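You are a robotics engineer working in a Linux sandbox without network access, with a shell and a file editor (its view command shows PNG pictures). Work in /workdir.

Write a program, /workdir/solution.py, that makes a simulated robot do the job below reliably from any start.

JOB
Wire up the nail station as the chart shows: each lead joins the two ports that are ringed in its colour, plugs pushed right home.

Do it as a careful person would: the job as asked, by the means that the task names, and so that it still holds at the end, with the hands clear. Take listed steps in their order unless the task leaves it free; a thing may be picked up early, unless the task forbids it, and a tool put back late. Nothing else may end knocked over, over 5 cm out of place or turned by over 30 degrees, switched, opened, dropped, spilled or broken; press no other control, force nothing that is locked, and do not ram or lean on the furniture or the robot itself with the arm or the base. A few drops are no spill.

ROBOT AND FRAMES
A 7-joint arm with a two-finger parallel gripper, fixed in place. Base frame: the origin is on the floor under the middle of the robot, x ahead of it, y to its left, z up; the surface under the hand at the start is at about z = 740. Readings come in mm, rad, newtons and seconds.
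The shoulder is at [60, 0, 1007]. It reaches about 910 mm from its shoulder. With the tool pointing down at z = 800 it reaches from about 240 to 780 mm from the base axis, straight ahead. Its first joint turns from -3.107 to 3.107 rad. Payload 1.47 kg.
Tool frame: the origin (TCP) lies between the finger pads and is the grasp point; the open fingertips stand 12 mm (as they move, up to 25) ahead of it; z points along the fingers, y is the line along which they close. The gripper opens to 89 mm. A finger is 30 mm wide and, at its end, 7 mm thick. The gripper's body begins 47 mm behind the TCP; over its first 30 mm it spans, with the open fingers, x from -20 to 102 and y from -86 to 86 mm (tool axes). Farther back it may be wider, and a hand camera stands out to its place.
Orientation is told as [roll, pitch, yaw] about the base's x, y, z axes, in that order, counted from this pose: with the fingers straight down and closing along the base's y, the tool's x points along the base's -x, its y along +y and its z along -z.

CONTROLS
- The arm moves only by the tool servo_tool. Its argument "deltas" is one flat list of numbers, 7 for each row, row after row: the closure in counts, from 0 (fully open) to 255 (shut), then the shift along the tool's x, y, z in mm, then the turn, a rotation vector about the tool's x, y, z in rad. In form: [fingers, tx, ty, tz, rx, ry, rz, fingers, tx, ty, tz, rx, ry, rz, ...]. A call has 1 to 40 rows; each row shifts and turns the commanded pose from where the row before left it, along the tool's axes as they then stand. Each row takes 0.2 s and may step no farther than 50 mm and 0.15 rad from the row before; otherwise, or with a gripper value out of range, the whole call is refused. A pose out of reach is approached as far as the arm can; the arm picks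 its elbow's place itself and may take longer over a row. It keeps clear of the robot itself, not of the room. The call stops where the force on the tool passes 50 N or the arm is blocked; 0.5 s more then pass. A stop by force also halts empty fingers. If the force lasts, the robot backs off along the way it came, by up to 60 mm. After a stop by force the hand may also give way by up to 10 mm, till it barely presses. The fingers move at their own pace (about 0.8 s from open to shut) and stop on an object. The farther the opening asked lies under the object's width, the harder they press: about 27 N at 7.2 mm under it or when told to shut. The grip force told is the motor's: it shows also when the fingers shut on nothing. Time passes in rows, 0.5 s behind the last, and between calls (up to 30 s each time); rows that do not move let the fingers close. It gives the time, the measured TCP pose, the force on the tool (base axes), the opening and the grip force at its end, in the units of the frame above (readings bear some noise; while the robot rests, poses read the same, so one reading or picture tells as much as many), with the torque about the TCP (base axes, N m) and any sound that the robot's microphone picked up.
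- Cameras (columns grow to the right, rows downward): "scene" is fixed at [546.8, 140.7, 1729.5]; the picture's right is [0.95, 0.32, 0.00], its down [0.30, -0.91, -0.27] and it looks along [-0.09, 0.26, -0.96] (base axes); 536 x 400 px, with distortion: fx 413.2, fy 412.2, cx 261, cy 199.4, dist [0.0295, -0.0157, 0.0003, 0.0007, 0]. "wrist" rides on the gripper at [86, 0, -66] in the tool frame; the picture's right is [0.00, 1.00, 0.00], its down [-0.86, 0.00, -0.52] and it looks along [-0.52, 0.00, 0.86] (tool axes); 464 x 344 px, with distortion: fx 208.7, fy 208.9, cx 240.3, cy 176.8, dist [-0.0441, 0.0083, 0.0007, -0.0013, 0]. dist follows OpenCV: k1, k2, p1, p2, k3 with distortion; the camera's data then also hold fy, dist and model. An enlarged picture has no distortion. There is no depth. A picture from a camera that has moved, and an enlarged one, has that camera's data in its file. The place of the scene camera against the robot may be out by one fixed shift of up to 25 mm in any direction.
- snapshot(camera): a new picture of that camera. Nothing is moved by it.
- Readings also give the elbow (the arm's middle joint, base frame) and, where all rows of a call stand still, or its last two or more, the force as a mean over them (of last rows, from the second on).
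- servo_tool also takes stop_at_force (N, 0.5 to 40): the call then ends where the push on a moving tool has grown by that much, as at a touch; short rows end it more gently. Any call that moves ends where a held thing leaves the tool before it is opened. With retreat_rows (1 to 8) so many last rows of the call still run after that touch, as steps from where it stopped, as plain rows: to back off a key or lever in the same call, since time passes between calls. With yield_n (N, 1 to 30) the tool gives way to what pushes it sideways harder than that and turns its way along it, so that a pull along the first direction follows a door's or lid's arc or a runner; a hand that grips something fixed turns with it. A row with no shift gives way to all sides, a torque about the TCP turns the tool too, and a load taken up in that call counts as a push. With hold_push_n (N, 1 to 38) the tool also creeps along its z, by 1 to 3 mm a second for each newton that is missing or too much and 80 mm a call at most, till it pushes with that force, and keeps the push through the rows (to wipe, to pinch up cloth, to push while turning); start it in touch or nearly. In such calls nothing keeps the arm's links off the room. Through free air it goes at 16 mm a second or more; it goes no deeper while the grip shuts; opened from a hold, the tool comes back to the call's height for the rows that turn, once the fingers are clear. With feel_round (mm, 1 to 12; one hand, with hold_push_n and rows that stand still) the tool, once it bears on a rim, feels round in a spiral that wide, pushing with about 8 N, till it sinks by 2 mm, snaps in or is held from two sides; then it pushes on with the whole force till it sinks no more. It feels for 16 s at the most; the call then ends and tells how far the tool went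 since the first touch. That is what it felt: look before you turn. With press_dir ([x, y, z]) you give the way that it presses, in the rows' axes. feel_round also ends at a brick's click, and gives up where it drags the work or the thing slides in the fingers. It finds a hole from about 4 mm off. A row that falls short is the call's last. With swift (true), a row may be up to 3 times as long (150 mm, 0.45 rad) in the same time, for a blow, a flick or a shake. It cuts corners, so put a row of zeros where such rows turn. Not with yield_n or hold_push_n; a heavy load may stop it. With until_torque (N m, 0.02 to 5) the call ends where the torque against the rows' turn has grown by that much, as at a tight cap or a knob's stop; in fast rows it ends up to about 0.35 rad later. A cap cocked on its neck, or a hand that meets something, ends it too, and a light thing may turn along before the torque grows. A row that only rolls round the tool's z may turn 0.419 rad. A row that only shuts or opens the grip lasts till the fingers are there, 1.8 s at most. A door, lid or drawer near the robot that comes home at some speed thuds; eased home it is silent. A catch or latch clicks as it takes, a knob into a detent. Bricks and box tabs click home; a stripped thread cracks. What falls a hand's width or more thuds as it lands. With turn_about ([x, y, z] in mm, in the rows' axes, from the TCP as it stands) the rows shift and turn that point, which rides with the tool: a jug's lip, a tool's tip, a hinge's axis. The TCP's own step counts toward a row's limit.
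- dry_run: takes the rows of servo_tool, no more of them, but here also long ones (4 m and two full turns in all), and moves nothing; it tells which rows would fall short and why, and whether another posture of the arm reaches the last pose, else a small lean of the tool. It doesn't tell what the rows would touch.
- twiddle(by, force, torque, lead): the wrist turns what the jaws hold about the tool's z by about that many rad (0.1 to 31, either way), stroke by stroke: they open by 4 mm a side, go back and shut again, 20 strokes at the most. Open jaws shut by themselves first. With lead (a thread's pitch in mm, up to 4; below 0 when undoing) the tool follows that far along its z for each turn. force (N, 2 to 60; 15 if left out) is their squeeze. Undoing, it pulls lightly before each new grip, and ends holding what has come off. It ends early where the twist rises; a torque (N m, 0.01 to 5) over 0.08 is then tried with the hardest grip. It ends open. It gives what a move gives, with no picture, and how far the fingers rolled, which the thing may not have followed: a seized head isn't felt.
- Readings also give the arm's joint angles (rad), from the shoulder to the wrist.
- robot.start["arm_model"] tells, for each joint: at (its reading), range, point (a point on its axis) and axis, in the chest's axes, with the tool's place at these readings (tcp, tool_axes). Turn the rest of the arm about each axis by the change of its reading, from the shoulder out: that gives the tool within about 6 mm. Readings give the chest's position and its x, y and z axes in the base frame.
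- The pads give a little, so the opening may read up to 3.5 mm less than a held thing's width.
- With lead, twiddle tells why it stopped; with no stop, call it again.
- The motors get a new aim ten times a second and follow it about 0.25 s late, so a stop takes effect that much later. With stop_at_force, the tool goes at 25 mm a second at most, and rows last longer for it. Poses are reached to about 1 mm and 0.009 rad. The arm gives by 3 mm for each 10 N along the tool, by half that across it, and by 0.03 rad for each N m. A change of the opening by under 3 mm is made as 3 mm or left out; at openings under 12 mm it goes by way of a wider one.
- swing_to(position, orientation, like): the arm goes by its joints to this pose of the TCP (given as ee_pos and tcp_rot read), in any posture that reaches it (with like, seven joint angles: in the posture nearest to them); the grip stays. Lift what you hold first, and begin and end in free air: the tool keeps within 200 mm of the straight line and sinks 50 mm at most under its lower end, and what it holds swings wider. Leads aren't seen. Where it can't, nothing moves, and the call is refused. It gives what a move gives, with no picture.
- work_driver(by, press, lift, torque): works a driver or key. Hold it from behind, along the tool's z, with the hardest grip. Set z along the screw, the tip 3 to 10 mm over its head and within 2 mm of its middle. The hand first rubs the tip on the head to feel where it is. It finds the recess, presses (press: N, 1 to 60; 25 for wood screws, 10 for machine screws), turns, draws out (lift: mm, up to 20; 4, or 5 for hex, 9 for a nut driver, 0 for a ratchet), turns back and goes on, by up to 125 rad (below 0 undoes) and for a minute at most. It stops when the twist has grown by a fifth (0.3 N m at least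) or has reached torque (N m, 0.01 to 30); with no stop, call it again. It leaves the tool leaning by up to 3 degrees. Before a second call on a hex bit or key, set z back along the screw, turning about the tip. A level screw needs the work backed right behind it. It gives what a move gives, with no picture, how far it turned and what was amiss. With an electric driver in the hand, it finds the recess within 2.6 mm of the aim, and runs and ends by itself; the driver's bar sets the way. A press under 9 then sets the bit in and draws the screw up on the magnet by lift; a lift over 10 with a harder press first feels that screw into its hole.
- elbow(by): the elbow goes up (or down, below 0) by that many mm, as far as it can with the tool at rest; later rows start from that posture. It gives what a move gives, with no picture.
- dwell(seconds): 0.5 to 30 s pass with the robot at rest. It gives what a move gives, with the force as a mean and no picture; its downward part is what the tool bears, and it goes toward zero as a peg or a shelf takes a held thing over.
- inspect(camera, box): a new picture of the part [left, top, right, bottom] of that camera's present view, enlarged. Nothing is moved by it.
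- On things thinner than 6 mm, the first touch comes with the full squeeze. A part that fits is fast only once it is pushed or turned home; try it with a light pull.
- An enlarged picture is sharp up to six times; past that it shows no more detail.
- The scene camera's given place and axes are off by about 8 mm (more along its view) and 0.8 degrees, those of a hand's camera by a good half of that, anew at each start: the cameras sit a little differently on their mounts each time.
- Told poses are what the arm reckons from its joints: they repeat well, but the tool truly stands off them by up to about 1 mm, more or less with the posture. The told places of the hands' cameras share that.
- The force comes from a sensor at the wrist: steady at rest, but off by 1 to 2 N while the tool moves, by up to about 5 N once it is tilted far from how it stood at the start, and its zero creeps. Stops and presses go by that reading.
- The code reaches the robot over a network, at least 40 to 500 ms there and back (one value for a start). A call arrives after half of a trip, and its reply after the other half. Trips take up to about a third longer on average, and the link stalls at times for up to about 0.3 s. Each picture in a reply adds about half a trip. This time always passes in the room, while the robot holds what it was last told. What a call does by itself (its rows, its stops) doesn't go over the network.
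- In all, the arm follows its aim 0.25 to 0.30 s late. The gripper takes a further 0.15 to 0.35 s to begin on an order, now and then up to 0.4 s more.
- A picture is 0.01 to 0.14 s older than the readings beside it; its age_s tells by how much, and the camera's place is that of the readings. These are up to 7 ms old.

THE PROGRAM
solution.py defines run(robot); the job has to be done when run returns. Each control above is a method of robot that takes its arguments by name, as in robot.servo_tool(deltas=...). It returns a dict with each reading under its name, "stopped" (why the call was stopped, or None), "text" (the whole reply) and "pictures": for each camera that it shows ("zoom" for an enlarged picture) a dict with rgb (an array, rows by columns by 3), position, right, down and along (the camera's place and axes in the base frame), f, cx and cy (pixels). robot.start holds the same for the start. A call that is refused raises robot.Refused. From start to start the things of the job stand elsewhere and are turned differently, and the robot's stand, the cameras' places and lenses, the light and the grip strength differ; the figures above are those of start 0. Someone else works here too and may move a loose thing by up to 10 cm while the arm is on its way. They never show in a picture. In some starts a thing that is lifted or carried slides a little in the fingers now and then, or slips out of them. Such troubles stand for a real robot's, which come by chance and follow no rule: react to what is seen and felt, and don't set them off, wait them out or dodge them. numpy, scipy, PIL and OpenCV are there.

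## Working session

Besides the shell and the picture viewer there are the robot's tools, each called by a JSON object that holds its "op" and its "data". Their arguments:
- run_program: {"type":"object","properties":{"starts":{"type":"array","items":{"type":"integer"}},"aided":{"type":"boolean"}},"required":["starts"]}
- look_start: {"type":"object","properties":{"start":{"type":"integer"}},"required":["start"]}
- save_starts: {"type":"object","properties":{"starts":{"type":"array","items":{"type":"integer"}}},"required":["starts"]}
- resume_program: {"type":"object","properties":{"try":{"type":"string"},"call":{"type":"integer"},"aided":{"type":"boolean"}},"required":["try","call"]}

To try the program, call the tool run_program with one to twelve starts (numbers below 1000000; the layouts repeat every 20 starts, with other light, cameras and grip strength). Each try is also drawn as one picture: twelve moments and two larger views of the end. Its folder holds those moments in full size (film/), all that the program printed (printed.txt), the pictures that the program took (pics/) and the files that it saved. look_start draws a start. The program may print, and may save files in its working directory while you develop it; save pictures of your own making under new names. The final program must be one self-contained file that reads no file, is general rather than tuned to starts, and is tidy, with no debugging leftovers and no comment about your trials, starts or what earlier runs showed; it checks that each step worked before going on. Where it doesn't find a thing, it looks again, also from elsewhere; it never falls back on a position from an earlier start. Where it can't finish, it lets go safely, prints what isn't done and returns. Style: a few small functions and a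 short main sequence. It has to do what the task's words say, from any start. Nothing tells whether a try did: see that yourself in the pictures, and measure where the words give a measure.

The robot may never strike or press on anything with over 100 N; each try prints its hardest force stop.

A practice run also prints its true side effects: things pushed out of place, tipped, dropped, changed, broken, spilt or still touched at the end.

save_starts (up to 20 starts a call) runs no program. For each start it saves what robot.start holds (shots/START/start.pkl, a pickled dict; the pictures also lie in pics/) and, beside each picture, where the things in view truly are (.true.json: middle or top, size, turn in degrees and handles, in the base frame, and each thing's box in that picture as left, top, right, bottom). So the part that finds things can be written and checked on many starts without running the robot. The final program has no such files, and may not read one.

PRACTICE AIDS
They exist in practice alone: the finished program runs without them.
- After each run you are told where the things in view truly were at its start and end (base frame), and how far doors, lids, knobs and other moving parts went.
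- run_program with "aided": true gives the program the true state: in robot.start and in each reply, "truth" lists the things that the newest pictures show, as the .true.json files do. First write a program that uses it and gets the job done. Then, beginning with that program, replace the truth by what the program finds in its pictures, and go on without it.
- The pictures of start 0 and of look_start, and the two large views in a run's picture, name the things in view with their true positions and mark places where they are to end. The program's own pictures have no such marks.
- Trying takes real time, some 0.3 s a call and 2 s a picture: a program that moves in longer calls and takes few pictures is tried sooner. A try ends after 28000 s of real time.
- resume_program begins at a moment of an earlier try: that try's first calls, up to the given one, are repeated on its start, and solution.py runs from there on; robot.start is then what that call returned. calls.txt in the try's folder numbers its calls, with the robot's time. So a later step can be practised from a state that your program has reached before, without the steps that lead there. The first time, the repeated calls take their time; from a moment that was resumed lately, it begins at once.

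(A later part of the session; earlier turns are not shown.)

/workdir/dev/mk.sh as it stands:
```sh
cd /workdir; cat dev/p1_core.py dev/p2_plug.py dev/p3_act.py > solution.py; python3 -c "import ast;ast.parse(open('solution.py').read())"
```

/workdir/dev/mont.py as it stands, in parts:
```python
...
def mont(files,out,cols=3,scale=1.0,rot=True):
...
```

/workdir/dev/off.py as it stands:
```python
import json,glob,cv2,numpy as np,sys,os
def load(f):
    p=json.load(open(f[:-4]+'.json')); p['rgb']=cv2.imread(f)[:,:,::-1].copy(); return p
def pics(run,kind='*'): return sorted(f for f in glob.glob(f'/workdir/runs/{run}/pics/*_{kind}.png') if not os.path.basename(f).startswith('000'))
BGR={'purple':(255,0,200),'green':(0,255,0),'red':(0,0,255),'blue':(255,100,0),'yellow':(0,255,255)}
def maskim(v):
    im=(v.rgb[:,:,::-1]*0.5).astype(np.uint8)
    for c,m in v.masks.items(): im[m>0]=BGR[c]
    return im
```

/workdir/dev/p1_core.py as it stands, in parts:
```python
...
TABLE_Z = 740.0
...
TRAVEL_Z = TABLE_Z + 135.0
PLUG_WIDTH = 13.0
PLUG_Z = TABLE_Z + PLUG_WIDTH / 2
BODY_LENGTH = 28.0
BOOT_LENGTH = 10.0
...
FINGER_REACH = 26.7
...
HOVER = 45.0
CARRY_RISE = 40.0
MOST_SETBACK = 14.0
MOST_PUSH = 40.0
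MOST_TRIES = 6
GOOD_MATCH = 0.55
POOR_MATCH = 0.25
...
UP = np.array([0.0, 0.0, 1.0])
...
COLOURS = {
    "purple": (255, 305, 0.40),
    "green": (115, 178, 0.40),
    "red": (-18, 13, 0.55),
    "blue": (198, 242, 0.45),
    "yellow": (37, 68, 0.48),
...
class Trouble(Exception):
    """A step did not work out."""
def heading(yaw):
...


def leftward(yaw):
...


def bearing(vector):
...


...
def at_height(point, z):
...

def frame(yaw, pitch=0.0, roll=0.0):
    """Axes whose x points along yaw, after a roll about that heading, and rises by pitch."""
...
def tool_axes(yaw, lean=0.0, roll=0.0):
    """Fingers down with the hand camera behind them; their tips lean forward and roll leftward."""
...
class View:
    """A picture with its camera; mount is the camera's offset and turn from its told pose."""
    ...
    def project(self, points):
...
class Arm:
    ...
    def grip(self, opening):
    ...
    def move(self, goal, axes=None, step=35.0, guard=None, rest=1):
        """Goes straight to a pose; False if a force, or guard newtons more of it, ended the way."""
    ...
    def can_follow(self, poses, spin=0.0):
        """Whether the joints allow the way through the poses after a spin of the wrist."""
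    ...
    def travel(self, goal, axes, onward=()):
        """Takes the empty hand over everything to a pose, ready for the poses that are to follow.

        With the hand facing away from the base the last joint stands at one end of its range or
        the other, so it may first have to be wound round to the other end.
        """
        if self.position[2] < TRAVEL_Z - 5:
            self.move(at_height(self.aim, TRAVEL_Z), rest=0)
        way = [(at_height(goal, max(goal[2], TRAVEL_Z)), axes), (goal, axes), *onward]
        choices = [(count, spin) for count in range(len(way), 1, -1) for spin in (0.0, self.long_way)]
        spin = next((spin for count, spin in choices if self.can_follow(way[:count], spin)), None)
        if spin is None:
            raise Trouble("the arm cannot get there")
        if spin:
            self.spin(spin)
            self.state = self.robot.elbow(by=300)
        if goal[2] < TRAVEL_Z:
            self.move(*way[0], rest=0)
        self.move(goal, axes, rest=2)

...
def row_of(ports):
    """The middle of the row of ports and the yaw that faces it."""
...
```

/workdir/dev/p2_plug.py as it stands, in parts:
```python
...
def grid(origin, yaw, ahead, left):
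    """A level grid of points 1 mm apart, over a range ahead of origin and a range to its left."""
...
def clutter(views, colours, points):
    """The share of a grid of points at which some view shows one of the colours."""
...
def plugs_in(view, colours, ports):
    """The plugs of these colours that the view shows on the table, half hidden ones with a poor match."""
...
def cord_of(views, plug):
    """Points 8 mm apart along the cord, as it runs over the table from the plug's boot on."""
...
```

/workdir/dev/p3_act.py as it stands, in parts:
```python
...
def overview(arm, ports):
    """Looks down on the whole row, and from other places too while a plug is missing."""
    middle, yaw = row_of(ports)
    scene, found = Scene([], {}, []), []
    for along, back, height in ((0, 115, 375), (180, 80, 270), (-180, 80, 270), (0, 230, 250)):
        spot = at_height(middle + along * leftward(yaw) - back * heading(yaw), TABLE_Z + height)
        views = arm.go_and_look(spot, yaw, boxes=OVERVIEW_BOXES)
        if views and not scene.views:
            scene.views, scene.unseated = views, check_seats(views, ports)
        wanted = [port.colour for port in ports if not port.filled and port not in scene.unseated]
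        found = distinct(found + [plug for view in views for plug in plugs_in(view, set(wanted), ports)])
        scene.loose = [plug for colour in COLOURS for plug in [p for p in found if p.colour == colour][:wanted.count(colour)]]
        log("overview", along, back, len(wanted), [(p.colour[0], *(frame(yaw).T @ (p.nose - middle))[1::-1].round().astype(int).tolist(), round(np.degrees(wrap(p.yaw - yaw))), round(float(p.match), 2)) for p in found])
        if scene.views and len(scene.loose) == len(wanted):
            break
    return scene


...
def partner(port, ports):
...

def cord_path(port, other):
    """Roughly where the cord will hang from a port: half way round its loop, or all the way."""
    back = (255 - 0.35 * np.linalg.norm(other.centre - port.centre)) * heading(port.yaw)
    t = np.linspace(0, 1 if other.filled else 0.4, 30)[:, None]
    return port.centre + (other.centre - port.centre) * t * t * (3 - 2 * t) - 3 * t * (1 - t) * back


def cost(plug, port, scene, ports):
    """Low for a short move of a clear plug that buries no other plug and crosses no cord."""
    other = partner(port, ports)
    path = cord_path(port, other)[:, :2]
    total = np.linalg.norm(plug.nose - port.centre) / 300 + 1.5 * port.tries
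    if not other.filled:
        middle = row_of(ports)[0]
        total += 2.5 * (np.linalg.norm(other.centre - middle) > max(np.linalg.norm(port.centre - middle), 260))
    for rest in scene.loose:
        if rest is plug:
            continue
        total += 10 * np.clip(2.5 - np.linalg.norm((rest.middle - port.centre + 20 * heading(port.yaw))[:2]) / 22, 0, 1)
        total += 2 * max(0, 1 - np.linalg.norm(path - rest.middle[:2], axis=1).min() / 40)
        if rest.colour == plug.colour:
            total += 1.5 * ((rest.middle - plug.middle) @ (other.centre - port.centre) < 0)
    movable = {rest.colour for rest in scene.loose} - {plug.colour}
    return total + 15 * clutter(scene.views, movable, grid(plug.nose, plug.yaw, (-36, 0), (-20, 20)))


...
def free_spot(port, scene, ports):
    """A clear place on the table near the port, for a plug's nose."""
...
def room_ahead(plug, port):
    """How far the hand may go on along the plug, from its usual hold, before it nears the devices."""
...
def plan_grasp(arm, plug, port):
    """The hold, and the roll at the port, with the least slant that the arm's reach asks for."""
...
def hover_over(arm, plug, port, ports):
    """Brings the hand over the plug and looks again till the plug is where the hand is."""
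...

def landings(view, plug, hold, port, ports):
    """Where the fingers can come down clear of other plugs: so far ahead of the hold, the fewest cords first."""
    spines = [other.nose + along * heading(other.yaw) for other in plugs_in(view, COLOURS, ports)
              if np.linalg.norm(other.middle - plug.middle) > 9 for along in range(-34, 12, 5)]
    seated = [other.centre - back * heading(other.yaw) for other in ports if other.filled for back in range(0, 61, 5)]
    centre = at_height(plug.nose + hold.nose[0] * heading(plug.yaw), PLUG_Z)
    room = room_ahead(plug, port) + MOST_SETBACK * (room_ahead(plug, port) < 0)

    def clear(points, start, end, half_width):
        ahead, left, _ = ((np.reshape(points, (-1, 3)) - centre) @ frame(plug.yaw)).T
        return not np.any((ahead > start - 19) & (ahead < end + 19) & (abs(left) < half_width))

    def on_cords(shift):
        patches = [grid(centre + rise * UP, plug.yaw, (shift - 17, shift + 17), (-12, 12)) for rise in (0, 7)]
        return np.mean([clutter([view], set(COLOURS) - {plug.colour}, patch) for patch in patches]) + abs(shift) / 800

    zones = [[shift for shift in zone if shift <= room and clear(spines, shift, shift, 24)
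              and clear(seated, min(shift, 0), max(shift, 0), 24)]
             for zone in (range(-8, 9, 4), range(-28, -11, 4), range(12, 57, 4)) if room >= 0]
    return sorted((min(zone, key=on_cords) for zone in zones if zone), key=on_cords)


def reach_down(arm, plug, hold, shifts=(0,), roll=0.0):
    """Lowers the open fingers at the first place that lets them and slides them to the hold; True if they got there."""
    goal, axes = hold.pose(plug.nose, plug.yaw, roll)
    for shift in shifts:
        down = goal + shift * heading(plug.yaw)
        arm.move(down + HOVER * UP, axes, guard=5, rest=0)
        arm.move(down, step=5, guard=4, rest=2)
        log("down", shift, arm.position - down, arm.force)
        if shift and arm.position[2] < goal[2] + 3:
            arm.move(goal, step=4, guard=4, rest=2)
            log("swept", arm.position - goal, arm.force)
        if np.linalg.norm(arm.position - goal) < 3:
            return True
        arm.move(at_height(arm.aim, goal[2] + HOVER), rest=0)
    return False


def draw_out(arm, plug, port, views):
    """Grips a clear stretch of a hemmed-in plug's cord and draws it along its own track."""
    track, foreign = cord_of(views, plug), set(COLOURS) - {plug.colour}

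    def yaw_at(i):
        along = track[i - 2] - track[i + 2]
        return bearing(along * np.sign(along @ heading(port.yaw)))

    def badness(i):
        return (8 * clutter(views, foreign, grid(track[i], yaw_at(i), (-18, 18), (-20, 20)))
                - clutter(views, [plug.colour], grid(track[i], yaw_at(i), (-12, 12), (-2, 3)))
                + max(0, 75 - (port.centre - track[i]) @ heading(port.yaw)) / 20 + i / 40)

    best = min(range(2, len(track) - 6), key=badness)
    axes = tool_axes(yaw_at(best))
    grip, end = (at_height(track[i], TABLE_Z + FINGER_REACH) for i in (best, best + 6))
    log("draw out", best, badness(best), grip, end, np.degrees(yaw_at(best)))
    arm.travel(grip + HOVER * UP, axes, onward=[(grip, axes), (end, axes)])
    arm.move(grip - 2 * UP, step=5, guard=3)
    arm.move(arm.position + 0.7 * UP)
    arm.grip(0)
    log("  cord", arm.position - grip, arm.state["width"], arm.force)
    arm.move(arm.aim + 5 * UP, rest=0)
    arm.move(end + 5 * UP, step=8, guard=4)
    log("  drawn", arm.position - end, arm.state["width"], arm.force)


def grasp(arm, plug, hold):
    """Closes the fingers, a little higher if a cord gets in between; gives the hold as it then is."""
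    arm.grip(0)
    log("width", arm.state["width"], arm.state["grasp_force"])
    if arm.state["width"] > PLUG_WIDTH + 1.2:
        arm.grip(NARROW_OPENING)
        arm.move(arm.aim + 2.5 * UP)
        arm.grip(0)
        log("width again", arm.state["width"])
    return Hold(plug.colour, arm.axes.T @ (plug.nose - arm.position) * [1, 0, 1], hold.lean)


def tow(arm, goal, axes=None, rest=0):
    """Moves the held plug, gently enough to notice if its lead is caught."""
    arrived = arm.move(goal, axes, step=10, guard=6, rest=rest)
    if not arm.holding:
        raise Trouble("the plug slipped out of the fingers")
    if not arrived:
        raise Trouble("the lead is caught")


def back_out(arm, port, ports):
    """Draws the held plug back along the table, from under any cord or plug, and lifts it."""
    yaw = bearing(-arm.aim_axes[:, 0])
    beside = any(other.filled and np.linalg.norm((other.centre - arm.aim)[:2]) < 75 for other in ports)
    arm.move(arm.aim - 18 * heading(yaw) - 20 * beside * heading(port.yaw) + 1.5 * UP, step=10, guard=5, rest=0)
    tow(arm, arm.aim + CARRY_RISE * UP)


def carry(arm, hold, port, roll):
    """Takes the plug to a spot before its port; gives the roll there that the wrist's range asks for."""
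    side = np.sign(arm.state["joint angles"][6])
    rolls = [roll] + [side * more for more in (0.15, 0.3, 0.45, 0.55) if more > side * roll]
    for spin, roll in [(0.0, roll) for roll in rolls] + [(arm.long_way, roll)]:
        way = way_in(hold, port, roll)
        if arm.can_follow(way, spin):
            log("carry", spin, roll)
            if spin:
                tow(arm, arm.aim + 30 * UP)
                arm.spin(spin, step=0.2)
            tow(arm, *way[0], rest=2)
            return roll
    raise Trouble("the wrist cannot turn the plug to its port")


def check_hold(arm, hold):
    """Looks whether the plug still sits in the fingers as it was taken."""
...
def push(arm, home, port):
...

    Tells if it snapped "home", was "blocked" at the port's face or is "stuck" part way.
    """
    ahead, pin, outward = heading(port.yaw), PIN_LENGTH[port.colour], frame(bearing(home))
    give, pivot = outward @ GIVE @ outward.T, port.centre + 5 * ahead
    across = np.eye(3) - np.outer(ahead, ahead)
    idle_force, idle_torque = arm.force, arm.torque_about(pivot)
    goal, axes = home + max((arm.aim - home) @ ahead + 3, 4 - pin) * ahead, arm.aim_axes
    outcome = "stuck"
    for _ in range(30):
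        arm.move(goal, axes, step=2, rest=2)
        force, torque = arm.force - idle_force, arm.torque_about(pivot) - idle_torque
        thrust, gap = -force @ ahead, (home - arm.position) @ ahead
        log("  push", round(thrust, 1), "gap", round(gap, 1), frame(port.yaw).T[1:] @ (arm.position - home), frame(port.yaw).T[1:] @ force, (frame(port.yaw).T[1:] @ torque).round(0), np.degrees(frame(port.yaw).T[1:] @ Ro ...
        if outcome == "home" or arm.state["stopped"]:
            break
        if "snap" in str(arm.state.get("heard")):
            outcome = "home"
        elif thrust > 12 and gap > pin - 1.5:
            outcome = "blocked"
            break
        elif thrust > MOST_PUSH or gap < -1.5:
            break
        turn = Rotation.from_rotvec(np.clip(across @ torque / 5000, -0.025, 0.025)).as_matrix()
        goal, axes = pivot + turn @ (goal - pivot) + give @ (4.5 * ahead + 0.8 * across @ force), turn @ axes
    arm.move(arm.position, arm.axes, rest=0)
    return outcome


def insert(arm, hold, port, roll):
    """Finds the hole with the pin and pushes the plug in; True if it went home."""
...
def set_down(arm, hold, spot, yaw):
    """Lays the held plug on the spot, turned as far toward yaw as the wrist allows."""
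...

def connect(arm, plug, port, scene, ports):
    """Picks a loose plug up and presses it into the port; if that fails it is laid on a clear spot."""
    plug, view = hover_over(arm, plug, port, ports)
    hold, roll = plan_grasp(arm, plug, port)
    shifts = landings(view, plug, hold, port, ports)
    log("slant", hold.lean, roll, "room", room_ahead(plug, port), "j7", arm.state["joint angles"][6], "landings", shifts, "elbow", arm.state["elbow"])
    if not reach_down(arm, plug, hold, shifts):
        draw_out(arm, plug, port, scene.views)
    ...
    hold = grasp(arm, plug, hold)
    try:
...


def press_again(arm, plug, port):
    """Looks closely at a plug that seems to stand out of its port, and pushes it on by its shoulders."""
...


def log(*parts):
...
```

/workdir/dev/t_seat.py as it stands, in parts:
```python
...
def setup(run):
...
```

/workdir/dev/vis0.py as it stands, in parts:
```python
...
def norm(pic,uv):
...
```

View /workdir/v/a.png

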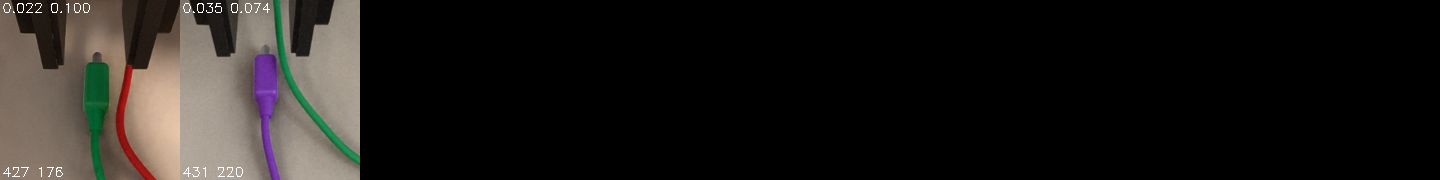

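```bash
cd /workdir && python3 - <<'EOF'
p='dev/p3_act.py'; s=open(p).read()
def sub(a,b,new):
    global s
    i=s.index(a); j=s.index(b,i); s=s[:i]+new+s[j:]
s=s.replace('''        if scene.views and len(scene.loose) == len(wanted):
''','''        if scene.views and sum(plug.match > GOOD_MATCH for plug in scene.loose) == len(wanted):
''')
sub('def cord_path(','def cost(','''def cord_path(port, other):
    """Roughly where the cord will hang from a port: part way round its loop, or all the way."""
    ahead, span = heading(port.yaw), other.centre - port.centre
    back = (255 - 0.35 * np.linalg.norm(span)) * ahead
    splay = 80 * np.sign(span @ leftward(port.yaw)) * leftward(port.yaw)
    t = np.linspace(0, 1 if other.filled else 0.2, 40)[:, None]
    bend = span * t * t * (3 - 2 * t) - 3 * t * (1 - t) * (back + splay * (1 - 2 * t))
    return port.centre - (BODY_LENGTH + BOOT_LENGTH) * ahead + bend


''')
s=s.replace('''    total = np.linalg.norm(plug.nose - port.centre) / 300 + 1.5 * port.tries
''','''    total = np.linalg.norm(plug.nose - port.centre) / 300 + 1.5 * port.tries + 3 * (plug.match < GOOD_MATCH)
''')
s=s.replace("total += 2 * max(0, 1 - np.linalg.norm(path","total += 3 * max(0, 1 - np.linalg.norm(path")
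sub('def landings(','def reach_down(','''def landings(view, plug, hold, port, ports, picky):
    """Where the fingers can come down clear of other plugs: so far ahead of the hold, the fewest cords first.

    If picky, only right at the plug and only where they meet no other lead's cord.
    """
    spines = [other.nose + along * heading(other.yaw) for other in plugs_in(view, COLOURS, ports)
              if np.linalg.norm(other.middle - plug.middle) > 9 for along in range(-34, 12, 5)]
    seated = [other.centre - back * heading(other.yaw) for other in ports if other.filled for back in range(0, 61, 5)]
    centre = at_height(plug.nose + hold.nose[0] * heading(plug.yaw), PLUG_Z)
    room = room_ahead(plug, port) + MOST_SETBACK * (room_ahead(plug, port) < 0)

    def clear(points, start, end):
        ahead, left, _ = ((np.reshape(points, (-1, 3)) - centre) @ frame(plug.yaw)).T
        return not np.any((ahead > start - 19) & (ahead < end + 19) & (abs(left) < 24))

    def on_cords(shift):
        patches = [grid(centre + rise * UP, plug.yaw, (shift - 16, shift + 16), (-17, 17)) for rise in (-4, 8)]
        return max(clutter([view], set(COLOURS) - {plug.colour}, patch) for patch in patches) + abs(shift) / 1000

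    zones = [range(-8, 9, 4)] + ([] if picky else [range(-28, -11, 4), range(12, 57, 4)])
    zones = [[shift for shift in zone if max(shift, 0) <= room and clear(spines, shift, shift)
              and clear(seated, min(shift, 0), max(shift, 0))] for zone in zones]
    shifts = sorted((min(zone, key=on_cords) for zone in zones if zone), key=on_cords)
    return [shift for shift in shifts if not picky or on_cords(shift) < 0.015]


''')
sub('def draw_out(','def grasp(','''def plan_draw(plug, port, views):
    """A clear stretch of the plug's cord to take, and where to draw it along its own track; None if there is none."""
    track, foreign = cord_of(views, plug), set(COLOURS) - {plug.colour}
    depths = (port.centre - np.array(track)) @ heading(port.yaw)

    def yaw_at(i):
        along = track[i - 2] - track[i + 2]
        return bearing(along * np.sign(along @ heading(port.yaw)))

    def badness(i):
        return (8 * clutter(views, foreign, grid(track[i], yaw_at(i), (-18, 18), (-20, 20)))
                - clutter(views, [plug.colour], grid(track[i], yaw_at(i), (-12, 12), (-2, 3)))
                + max(0, 75 - depths[i]) / 20 + i / 40)

    best = min(range(2, len(track) - 6), key=badness)
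    log("draw plan", best, badness(best), depths[[0, 6, best, best + 6]])
    if badness(best) > 0.5 or max(depths[:7].max(), depths[best]) > WORK_DEPTH:
        return None
    return [at_height(track[i], TABLE_Z + FINGER_REACH) for i in (best, best + 6)] + [tool_axes(yaw_at(best))]


def draw_out(arm, grip, end, axes):
    """Takes a cord off the table and draws its plug out from among the others."""
    arm.travel(grip + HOVER * UP, axes, onward=[(grip, axes), (end, axes)])
    arm.move(grip - 2 * UP, step=5, guard=3)
    arm.move(arm.position + 0.7 * UP)
    arm.grip(0)
    log("  cord", arm.position - grip, arm.state["width"], arm.force)
    arm.move(arm.aim + 5 * UP, rest=0)
    arm.move(end + 5 * UP, step=8, guard=4)
    log("  drawn", arm.position - end, arm.state["width"], arm.force)


''')
sub('def tow(','def carry(','''def tow(arm, goal, axes=None, rest=0):
    """Moves the held plug gently, and back again if its lead is caught."""
    start = arm.aim, arm.aim_axes
    arrived = arm.move(goal, axes, step=10, guard=6, rest=rest)
    if not arm.holding:
        raise Trouble("the plug slipped out of the fingers")
    if not arrived:
        arm.move(*start, step=10, guard=6, rest=0)
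        raise Trouble("the lead is caught")


def back_out(arm, port, ports):
    """Draws the held plug back along the table, from under any cord or plug, and lifts it."""
    yaw = bearing(-arm.aim_axes[:, 0])
    beside = any(other.filled and np.linalg.norm((other.centre - arm.aim)[:2]) < 75 for other in ports)
    arm.move(arm.aim - 18 * heading(yaw) - 20 * beside * heading(port.yaw) + 1.5 * UP, step=10, guard=5, rest=0)
    tow(arm, arm.aim + CARRY_RISE * UP)


''')
sub('def connect(','def press_again(','''def pick_up(arm, plug, port, scene, ports):
    """Lifts a loose plug; gives its hold and the roll for its port. A hemmed-in plug is only drawn clear."""
    plug, view = hover_over(arm, plug, port, ports)
    hold, roll = plan_grasp(arm, plug, port)
    draw = plan_draw(plug, port, scene.views)
    shifts = landings(view, plug, hold, port, ports, picky=draw is not None and port.tries % 3 > 0)
    log("slant", hold.lean, roll, "room", room_ahead(plug, port), "j7", arm.state["joint angles"][6], "landings", shifts, "elbow", arm.state["elbow"])
    if not reach_down(arm, plug, hold, shifts):
        if draw:
            draw_out(arm, *draw)
        raise Trouble("it is hemmed in by other leads")
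    hold = grasp(arm, plug, hold)
    back_out(arm, port, ports)
    return hold, roll


def connect(arm, plug, port, scene, ports):
    """Picks a loose plug up and presses it into the port; if that fails it is laid on a clear spot."""
    hold, roll = pick_up(arm, plug, port, scene, ports)
    try:
        if abs(arm.state["width"] - PLUG_WIDTH) > 1.2:
            raise Trouble("the plug is not well held")
        roll = carry(arm, hold, port, roll)
        check_hold(arm, hold)
        return insert(arm, hold, port, roll)
    except Trouble:
        if arm.holding:
            set_down(arm, hold, free_spot(port, scene, ports), port.yaw)
        raise


''')
open(p,'w').write(s)
p='dev/p1_core.py'; s=open(p).read()
s=s.replace("MOST_TRIES = 6\n","MOST_TRIES = 8\n").replace("MOST_PUSH = 40.0\n","WORK_DEPTH = 215.0\nMOST_PUSH = 40.0\n")
open(p,'w').write(s)
EOF
sh dev/mk.sh; cd dev; python3 - <<'EOF'
from t_seat import *
from mont import mont
ims=[]
for run in ['014_start21','014_start29','014_start30','014_start32']:
    mount,ports=setup(run)
    zs=[f for f in pics(run,'zoom') if load(f)['position'][2]>1150][-3:]
    for p in ports: p.filled=True
    for f in zs[::-1]:
        v=View(load(f),mount); im=v.rgb[:,:,::-1].copy()
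        for p in ports:
            P=cord_path(p,partner(p,ports)); P[:,2]=748
            for q in v.project(P): cv2.circle(im,tuple(int(x) for x in q),1,(255,255,255),-1)
        middle,yaw=row_of(ports)
        for q in v.project([at_height(middle-WORK_DEPTH*heading(yaw)+u*leftward(yaw),740) for u in range(-500,500,10)]): cv2.circle(im,tuple(int(x) for x in q),1,(0,0,0),-1)
        ims.append(im[::-1,::-1].copy())
mont(ims,'/workdir/v/a.png',3,0.9)
EOF
```

```text
(no output)
```

View /workdir/v/a.png

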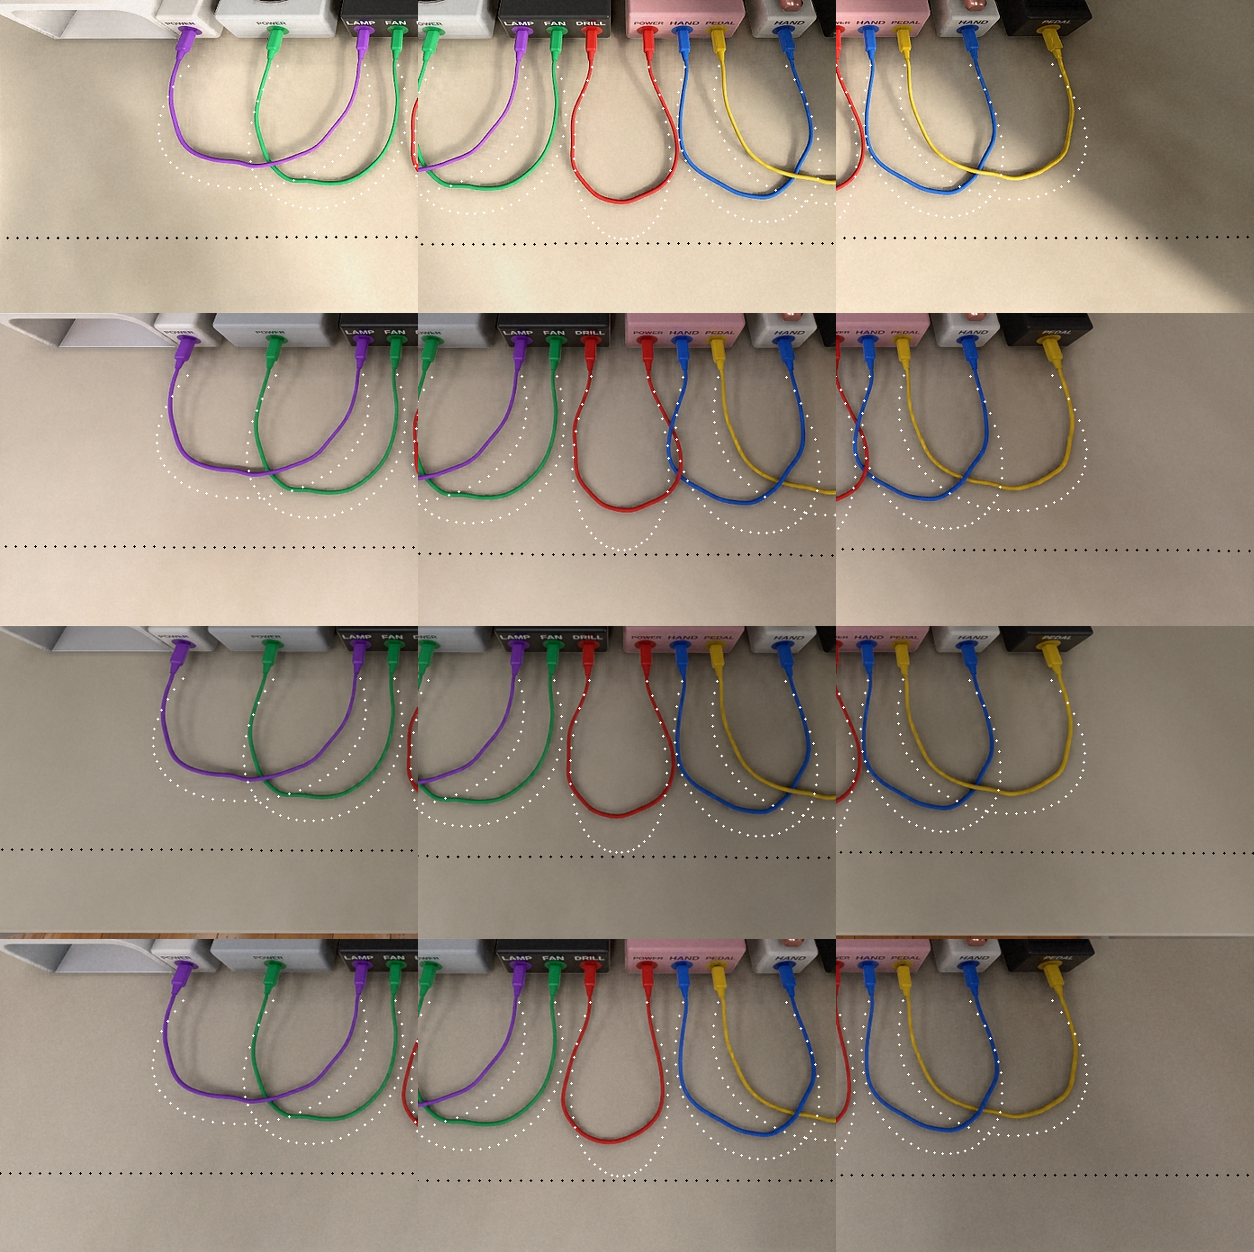

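```bash
cd /workdir && python3 - <<'EOF'
p='dev/p3_act.py'; s=open(p).read()
s=s.replace('''    back = (255 - 0.35 * np.linalg.norm(span)) * ahead
    splay = 80 * np.sign(span @ leftward(port.yaw)) * leftward(port.yaw)
''','''    back = (205 - 0.25 * np.linalg.norm(span)) * ahead
    splay = 110 * np.sign(span @ leftward(port.yaw)) * leftward(port.yaw) - 0.35 * span
''')
open(p,'w').write(s)
EOF
sed -i 's/WORK_DEPTH = 215.0/WORK_DEPTH = 250.0/' dev/p1_core.py; python3 dev/mkres.py 014_start31; awk '$2>262 && $2<268' runs/014_start31/calls.txt; awk '$2>300 && $2<318' runs/014_start31/calls.txt | head -20; awk '$2>385 && $2<396' runs/014_start28/calls.txt; awk '$2>308 && $2<314' runs/014_start28/calls.txt
```

```text
175 263.1 s servo_tool
176 263.3 s inspect
177 263.6 s inspect
178 264.0 s inspect
179 265.1 s dry_run
180 267.6 s servo_tool
181 267.9 s inspect
205 302.7 s servo_tool
206 303.0 s inspect
207 303.3 s inspect
208 303.7 s inspect
209 305.0 s dry_run
210 307.6 s servo_tool
211 307.8 s inspect
212 308.2 s inspect
213 308.6 s inspect
214 309.4 s dry_run
215 312.8 s servo_tool
216 313.0 s inspect
217 313.4 s inspect
218 313.7 s inspect
219 314.6 s dry_run
220 317.2 s servo_tool
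221 317.4 s inspect
222 317.8 s inspect
246 387.6 s servo_tool
247 388.6 s servo_tool
248 389.9 s servo_tool
249 390.2 s dry_run
250 394.1 s servo_tool
251 394.5 s inspect
252 394.9 s inspect
253 395.4 s inspect
198 308.4 s servo_tool
199 309.7 s servo_tool
200 310.0 s dry_run
201 312.9 s servo_tool
202 313.2 s inspect
203 313.7 s inspect
```

{"op": "resume_program", "data": {"try": "014_start31", "call": 175, "aided": true}}

```text
start 31: the program ran to its end; ended at 618 s after 264 calls; force stops 0; side effects: none; picture: runs/018_start31/film.png
truly, at the start (base frame, mm): purple lead middle [196.0, 445.0, 743.0]; purple plug middle [250.0, 544.0, 746.0], turned -49.0 degrees; purple plug middle [301.0, 485.0, 746.0], turned -49.0 degrees; green lead middle [304.0, 339.0, 743.0]; green plug middle [353.0, 440.0, 746.0], turned -46.0 degrees; green plug middle [407.0, 384.0, 746.0], turned -46.0 degrees; red lead middle [411.0, 245.0, 743.0]; red plug middle [470.0, 341.0, 746.0], turned -52.0 degrees; red plug middle [518.0, 279.0, 746.0], turned -52.0 degrees; blue lead middle [359.0, 182.0, 741.0]; blue plug middle [430.0, 272.0, 747.0], turned -58.0 degrees; blue plug middle [470.0, 204.0, 746.0], turned -58.0 degrees; yellow lead middle [596.0, 106.0, 743.0]; yellow plug middle [644.0, 210.0, 746.0], turned -45.0 degrees; yellow plug middle [699.0, 155.0, 746.0], turned -45.0 degrees
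truly, at the end (base frame, mm): purple lead middle [301.0, 466.0, 752.0]; purple plug middle [292.0, 610.0, 766.0], turned -45.0 degrees; purple plug middle [446.0, 455.0, 765.0], turned -45.0 degrees; green lead middle [351.0, 406.0, 751.0]; green plug middle [370.0, 532.0, 766.0], turned -45.0 degrees; green plug middle [476.0, 426.0, 766.0], turned -45.0 degrees; red lead middle [456.0, 299.0, 751.0]; red plug middle [505.0, 396.0, 766.0], turned -45.0 degrees; red plug middle [553.0, 348.0, 766.0], turned -45.0 degrees; blue lead middle [552.0, 203.0, 752.0]; blue plug middle [585.0, 320.0, 766.0], turned -45.0 degrees; blue plug middle [671.0, 233.0, 766.0], turned -46.0 degrees; yellow lead middle [607.0, 154.0, 751.0]; yellow plug middle [614.0, 290.0, 766.0], turned -45.0 degrees; yellow plug middle [742.0, 162.0, 766.0], turned -45.0 degrees
purple plug: the arm cannot get there
blue plug: it is hemmed in by other leads
purple plug: it is hemmed in by other leads
done 10 [3, 1, 1, 1, 1, 1, 1, 2, 1, 1]
```

{"op": "resume_program", "data": {"try": "014_start31", "call": 205, "aided": true}}

```text
start 31: the program ran to its end; ended at 694 s after 307 calls; force stops 0; side effects: none; picture: runs/019_start31/film.png
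truly, at the start (base frame, mm): purple lead middle [196.0, 445.0, 743.0]; purple plug middle [250.0, 544.0, 746.0], turned -49.0 degrees; purple plug middle [301.0, 485.0, 746.0], turned -49.0 degrees; green lead middle [304.0, 339.0, 743.0]; green plug middle [353.0, 440.0, 746.0], turned -46.0 degrees; green plug middle [407.0, 384.0, 746.0], turned -46.0 degrees; red lead middle [411.0, 245.0, 743.0]; red plug middle [470.0, 341.0, 746.0], turned -52.0 degrees; red plug middle [518.0, 279.0, 746.0], turned -52.0 degrees; blue lead middle [359.0, 182.0, 741.0]; blue plug middle [430.0, 272.0, 747.0], turned -58.0 degrees; blue plug middle [470.0, 204.0, 746.0], turned -58.0 degrees; yellow lead middle [596.0, 106.0, 743.0]; yellow plug middle [644.0, 210.0, 746.0], turned -45.0 degrees; yellow plug middle [699.0, 155.0, 746.0], turned -45.0 degrees
truly, at the end (base frame, mm): purple lead middle [301.0, 466.0, 753.0]; purple plug middle [292.0, 610.0, 766.0], turned -45.0 degrees; purple plug middle [446.0, 455.0, 766.0], turned -45.0 degrees; green lead middle [357.0, 400.0, 752.0]; green plug middle [370.0, 531.0, 766.0], turned -42.0 degrees; green plug middle [476.0, 426.0, 766.0], turned -45.0 degrees; red lead middle [456.0, 298.0, 753.0]; red plug middle [505.0, 396.0, 766.0], turned -45.0 degrees; red plug middle [553.0, 348.0, 766.0], turned -45.0 degrees; blue lead middle [552.0, 203.0, 752.0]; blue plug middle [585.0, 320.0, 766.0], turned -45.0 degrees; blue plug middle [672.0, 233.0, 766.0], turned -45.0 degrees; yellow lead middle [607.0, 154.0, 751.0]; yellow plug middle [614.0, 290.0, 766.0], turned -45.0 degrees; yellow plug middle [742.0, 162.0, 766.0], turned -45.0 degrees
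blue plug: it is hemmed in by other leads
purple plug: it is hemmed in by other leads
done 10 [2, 1, 1, 1, 1, 1, 1, 2, 1, 1]
```

```bash
cd /workdir && for r in 018 019; do grep -E "MOVE|TROUBLE|set down|^down|draw|cord|close look|stopped|^slant" runs/${r}_start31/log.txt | cut -c1-200; echo; done; python3 dev/mkres.py 014_start28
```

```text
MOVE red -28 try 1 t 268.4
draw plan 2 -0.54 [102.3 146.5 117.9 161. ]
slant 0.0 -0.0 room 63.99 j7 2.38 landings [0] elbow [51.9, 296.9, 985.0]
down 0 [-0.1  0.1 -0.3] [-0.3 -0.  -0.1]
MOVE purple -112 try 1 t 313.1
draw plan 4 -0.79 [117.5 165.  149.1 195.9]
slant 0.0 0.0 room 78.06 j7 2.91 landings [] elbow [-39.8, 269.0, 929.7]
TROUBLE purple the arm cannot get there
MOVE blue 205 try 1 t 332.6
draw plan 3 -0.8 [200.  247.6 223.9 271.6]
slant 0.0 -0.0 room 162.48 j7 2.15 landings [] elbow [60.1, 296.1, 977.0]
  stopped: stopped in row 11: the force on the tool changed by as much as was asked; the commanded pose now lies on the row's line, as far along as the tool got [-0.8  0.   0.2]
  cord [ 0.3  0.  -0.3] 3.2 [-0.8  0.1 -0.2]
  drawn [-0.4  0.4  5. ] 3.2 [-0.2  0.7 -0.2]
TROUBLE blue it is hemmed in by other leads
MOVE red 40 try 1 t 365.0
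draw plan 2 -0.56 [111.6 159.3 127.6 175.3]
slant 0.0 -0.0 room 72.87 j7 2.25 landings [0] elbow [96.0, 295.0, 994.0]
down 0 [-0.3  0.2 -0.4] [-0.3  0.1 -0.5]
MOVE blue 82 try 1 t 413.5
draw plan 4 -0.72 [180.5 223.1 209.7 250.2]
slant 0.0 -0.0 room 142.23 j7 2.28 landings [8] elbow [9.0, 292.1, 979.1]
down 8 [0.2 0.2 0.1] [-0.2  0.1 -0.3]
MOVE blue 205 try 2 t 473.1
draw plan 3 -0.81 [217.9 238.7 226.5 248. ]
slant 0.0 -0.0 room 586.29 j7 -2.52 landings [0] elbow [142.1, 83.0, 1280.9]
down 0 [0.5 0.4 0.8] [ 0.   0.1 -0.3]
MOVE purple -112 try 2 t 534.5
draw plan 3 -0.81 [118.6 166.1 142.2 189.3]
slant 0.0 0.0 room 79.16 j7 -1.98 landings [] elbow [305.9, 70.9, 1159.1]
  cord [ 0.2  0.2 -1.5] 3.2 [-0.6  0.   0.1]
  drawn [0.3 0.9 5.2] 3.2 [-0.5  0.1 -0.3]
TROUBLE purple it is hemmed in by other leads
MOVE purple -112 try 3 t 561.7
draw plan 3 -0.84 [156.3 198.5 176.  217.4]
slant 0.0 0.0 room 139.14 j7 -1.48 landings [-4, -12, 56] elbow [286.1, 49.0, 1194.0]
down -4 [-0.6  0.1  0.1] [-0.  -0.2  0.4]

MOVE red -28 try 1 t 322.4
draw plan 2 -0.48 [102.7 146.5 117.8 161.3]
slant 0.0 -0.0 room 64.09 j7 2.43 landings [0] elbow [54.0, 296.0, 975.8]
down 0 [-0.2  0.6  0.1] [-0.6  0.  -0. ]
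MOVE blue 205 try 1 t 380.2
draw plan 3 -0.77 [199.9 247.6 223.8 271.6]
slant 0.0 -0.0 room 162.23 j7 2.16 landings [] elbow [60.1, 296.0, 975.1]
  cord [ 0.3 -0.3 -1.2] 3.2 [-0.1 -0.3 -0. ]
  drawn [-0.1 -0.4  4.5] 3.2 [-0.4  0.1 -0.1]
TROUBLE blue it is hemmed in by other leads
MOVE red 40 try 1 t 421.2
draw plan 2 -0.54 [111.8 159.5 127.8 175.5]
slant 0.0 -0.0 room 73.26 j7 2.24 landings [0] elbow [97.0, 295.0, 986.8]
down 0 [ 0.2  0.2 -0.4] [-0.2  0.  -0.2]
MOVE blue 82 try 1 t 477.4
draw plan 4 -0.72 [180.9 223.4 210.2 250.6]
slant 0.0 -0.0 room 142.61 j7 2.3 landings [8] elbow [11.0, 292.1, 976.1]
down 8 [-0.2 -0.1  0.3] [-0.2 -0.3 -0.4]
MOVE blue 205 try 2 t 544.3
draw plan 5 -0.82 [219.3 239.7 235.6 248.4]
slant 0.0 -0.0 room 589.93 j7 -3.06 landings [0] elbow [92.9, 248.1, 1168.8]
down 0 [0.3 0.  0.4] [-0.2  0.2  0.1]
MOVE purple -112 try 1 t 614.7
draw plan 5 -0.78 [112.6 159.  151.1 195.5]
slant 0.0 0.0 room 73.62 j7 -1.77 landings [] elbow [305.2, 60.1, 1163.9]
  stopped: stopped in row 11: the force on the tool changed by as much as was asked; the commanded pose now lies on the row's line, as far along as the tool got [-0.3  0.5  1.3]
  cord [-0.4 -0.1 -0.4] 3.2 [-0.1  0.2  0.2]
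  drawn [0.3 0.3 5.6] 3.2 [-0.1  0.5  0.2]
TROUBLE purple it is hemmed in by other leads
MOVE purple -112 try 2 t 642.7
draw plan 4 -0.8 [150.4 193.1 178.  218.8]
slant 0.0 0.0 room 130.48 j7 -1.48 landings [0] elbow [296.1, 49.9, 1181.8]
down 0 [ 0.   0.4 -0.4] [-0.1  0.3  0.3]
```

{"op": "resume_program", "data": {"try": "014_start28", "call": 250, "aided": true}}

```text
start 28: the program ran to its end; ended at 615 s after 136 calls; force stops 1, the hardest at 57 N; side effects: none; picture: runs/020_start28/film.png
truly, at the start (base frame, mm): purple lead middle [141.0, 590.0, 743.0]; purple plug middle [197.0, 687.0, 746.0], turned -50.0 degrees; purple plug middle [247.0, 627.0, 746.0], turned -50.0 degrees; green lead middle [259.0, 447.0, 743.0]; green plug middle [292.0, 554.0, 746.0], turned -37.0 degrees; green plug middle [354.0, 507.0, 746.0], turned -37.0 degrees; red lead middle [416.0, 316.0, 743.0]; red plug middle [430.0, 428.0, 746.0], turned -28.0 degrees; red plug middle [499.0, 391.0, 746.0], turned -28.0 degrees; blue lead middle [475.0, 171.0, 743.0]; blue plug middle [506.0, 280.0, 746.0], turned -34.0 degrees; blue plug middle [570.0, 237.0, 747.0], turned -39.0 degrees; yellow lead middle [577.0, 113.0, 743.0]; yellow plug middle [674.0, 172.0, 746.0], turned -78.0 degrees; yellow plug middle [689.0, 96.0, 746.0], turned -78.0 degrees
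truly, at the end (base frame, mm): purple lead middle [301.0, 535.0, 754.0]; purple plug middle [293.0, 680.0, 766.0], turned -42.0 degrees; purple plug middle [446.0, 526.0, 766.0], turned -45.0 degrees; green lead middle [351.0, 477.0, 752.0]; green plug middle [370.0, 603.0, 766.0], turned -45.0 degrees; green plug middle [476.0, 497.0, 766.0], turned -45.0 degrees; red lead middle [458.0, 368.0, 752.0]; red plug middle [505.0, 467.0, 766.0], turned -45.0 degrees; red plug middle [554.0, 419.0, 766.0], turned -45.0 degrees; blue lead middle [552.0, 274.0, 752.0]; blue plug middle [585.0, 391.0, 766.0], turned -45.0 degrees; blue plug middle [672.0, 304.0, 766.0], turned -45.0 degrees; yellow lead middle [606.0, 242.0, 768.0]; yellow plug middle [742.0, 233.0, 766.0], turned -46.0 degrees; yellow plug middle [614.0, 361.0, 765.0], turned -46.0 degrees
done 10 [1, 2, 1, 1, 1, 1, 1, 1, 1, 1]
```

```bash
cd /workdir && grep -E "MOVE|TROUBLE|close look|stopped|push|width" runs/020_start28/log.txt | cut -c1-150; python3 - <<'EOF'
p='dev/p1_core.py'; s=open(p).read()
i=s.index("        choices = [(count, spin)"); j=s.index("        if goal[2] < TRAVEL_Z:\n            self.move(*way[0]")
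s=s[:i]+'''        choices = [(count, spin) for count in range(len(way), 1, -1) for spin in (0.0, self.long_way)]
        spin = next((spin for count, spin in choices if self.can_follow(way[:count], spin)), self.long_way)
        if spin:
            self.spin(spin)
            self.state = self.robot.elbow(by=300)
            if not self.can_follow(way[:2]):
                raise Trouble("the arm cannot get there")
'''+s[j:]
open(p,'w').write(s)
EOF
sh dev/mk.sh
```

```text
MOVE purple -112 try 1 t 400.3
width 13.2 27.7
  push 4.6 gap 7.4 [ 0.5 -0.1] [0.5 2. ] [-17.   7.] [0.  0.2]  12.8
  push 6.2 gap 6.5 [0.3 0.2] [ 0.1 -0.9] [-11.  -3.] [0.5 0.2]  12.8
  push 7.9 gap 5.7 [0.5 0.3] [ 0.  -1.4] [-30.   3.] [0.8 0.2]  12.8
  push 10.4 gap 5.2 [0.4 0.1] [ 0.1 -0.8] [-18.  11.] [0.4 0.2]  12.8
  push 10.1 gap 4.2 [0.3 0.3] [-0.  -2.7] [-59.   3.] [0.7 0.2]  12.8
  push 10.1 gap 2.2 [ 0.2 -0.1] [ 0.6 -2.6] [-69.  -4.] [-0.4  0.4] snap 12.8
  push 11.0 gap 1.5 [ 0.3 -0.3] [-0.  -1.5] [-23. -46.] [-0.8  0.4]  12.8
MOVE purple -329 try 2 t 454.1
close look 4.0 0.8
width 8.0
  push 6.3 gap 5.9 [ 0.6 -1.2] [-2.1  1.2] [-40.  35.] [-2.1 -0.4]  8.0
  push 11.4 gap 5.7 [-0.1 -1.1] [-1.5  0.2] [-65.  22.] [-1.6  0.5]  8.0
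  push 14.0 gap 5.7 [-0.5 -1.7] [-0.4 -0.8] [-77.  11.] [-2.3  1.1]  8.0
  push 17.5 gap 5.8 [-0.7 -2. ] [-0.4 -0.1] [-64.  28.] [-2.6  1.4]  8.0
  push 21.9 gap 5.9 [-1.2 -2.4] [-0.5 -0.8] [-35.  39.] [-3.1  1.7]  8.0
  push 20.4 gap 3.7 [-1.9 -1.9] [ 1.2 -1.6] [-88. -30.] [-3.4  2.2]  8.0
  push 21.2 gap 2.6 [-1.7 -2.1] [ 0.6 -2. ] [-137.  -35.] [-4.5  2. ] snap 8.0
  push 24.0 gap 3.2 [-1.1 -2.6] [ 0.1 -0.2] [-16.  -9.] [-6.   1.6]  8.0
MOVE yellow 305 try 1 t 492.7
width 12.8 28.2
  push 3.9 gap 10.8 [0.1 0.4] [1.9 1.3] [-45.  -4.] [-2.6  0.3]  12.8
  push 6.0 gap 10.1 [0.2 0.4] [ 0.7 -0.2] [-104.   -4.] [-2.7  0.1]  12.8
  push 4.6 gap 7.8 [ 0.6 -0.1] [-1.5 -2. ] [-134.   -2.] [-3.7 -0.3]  12.8
  push 5.4 gap 7.8 [ 0.8 -0.9] [-1.9 -2.1] [-95.   6.] [-5.  -0.3]  12.8
  push 8.9 gap 8.0 [ 0.9 -1.4] [-0.7 -0.4] [9. 3.] [-5.9 -0.2]  12.8
  push 13.4 gap 7.4 [ 0.8 -1.1] [ 0.3 -0.2] [12.  8.] [-5.4 -0.3]  12.8
  push 16.0 gap 6.7 [ 0.7 -1.2] [-0.  -0.4] [ 8. -4.] [-5.1 -0.4]  12.8
  push 18.8 gap 5.6 [ 0.6 -0.9] [ 0.1 -0.8] [-9. -9.] [-4.9 -0.5]  12.8
  push 15.0 gap 2.4 [ 0.7 -0.7] [-2.6 -2.9] [52. 13.] [-4.8 -0.6] snap 12.8
  push 16.5 gap 1.3 [ 0.4 -0.4] [-1.8 -2.3] [109.  50.] [-4.2 -0.3]  12.8
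MOVE yellow 124 try 1 t 550.9
width 12.8 27.8
  push 3.3 gap 11.1 [ 1.  -0.1] [1.4 1.5] [-12. -36.] [ 0.  -0.2]  12.8
  push 5.7 gap 9.7 [1.1 0.1] [ 0.1 -0.3] [-34.  -9.] [ 0.4 -0.4]  12.8
  push 5.7 gap 8.5 [1.3 0.1] [-0.9 -2.8] [-32.  -6.] [ 0.2 -0.7]  12.8
  push 5.1 gap 7.3 [ 1.6 -0.1] [-1.3 -2.8] [-69.  -4.] [-0.4 -1. ]  12.8
  push 8.4 gap 7.1 [ 1.7 -0.4] [ 0.1 -0.2] [  0. -13.] [-0.9 -1. ]  12.8
  push 10.3 gap 6.4 [ 1.4 -0.2] [-0.4 -1.4] [ 14. -17.] [-0.5 -1.1]  12.8
  push 12.7 gap 5.8 [ 1.5 -0.1] [-0.5 -1.8] [ -4. -20.] [-0.3 -1.2]  12.8
  push 15.9 gap 5.2 [1.6 0.2] [-0.1 -0.6] [-95.  -4.] [-0.  -1.5]  12.8
  push 17.2 gap 5.1 [ 1.8 -0.2] [-0.7 -1.9] [-22.  49.] [-0.6 -1.8]  12.8
  push 19.4 gap 4.9 [ 1.5 -0.3] [-1. -2.] [-66.   5.] [-1.  -1.2]  12.8
  push 18.1 gap 2.1 [ 1.3 -0.8] [-0.8 -2.4] [-48.  31.] [-1.6 -1.1] snap 12.8
  push 19.4 gap 2.2 [ 1.2 -1. ] [-0.8 -1.4] [21. 11.] [-2.1 -0.8]  12.8
```

```bash
cd /workdir && python3 - <<'EOF'
p='dev/p3_act.py'; s=open(p).read()
i=s.index('        if outcome == "home" or arm.state["stopped"]:'); j=s.index("        turn = Rotation.from_rotvec(np.clip(across")
s=s[:i]+'''        if "snap" in str(arm.state.get("heard")):
            outcome, enough = "home", min(thrust + 4, MOST_PUSH)
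        elif outcome == "stuck" and thrust > 12 and gap > pin - 1.5:
            outcome = "blocked"
        if outcome == "blocked" or thrust > enough or gap < -2 or arm.state["stopped"]:
            break
'''+s[j:]
s=s.replace('''    outcome = "stuck"
    for _ in range(30):''','''    outcome, enough = "stuck", MOST_PUSH
    for _ in range(30):''')
open(p,'w').write(s)
EOF
sh dev/mk.sh
```

```text
(no output)
```

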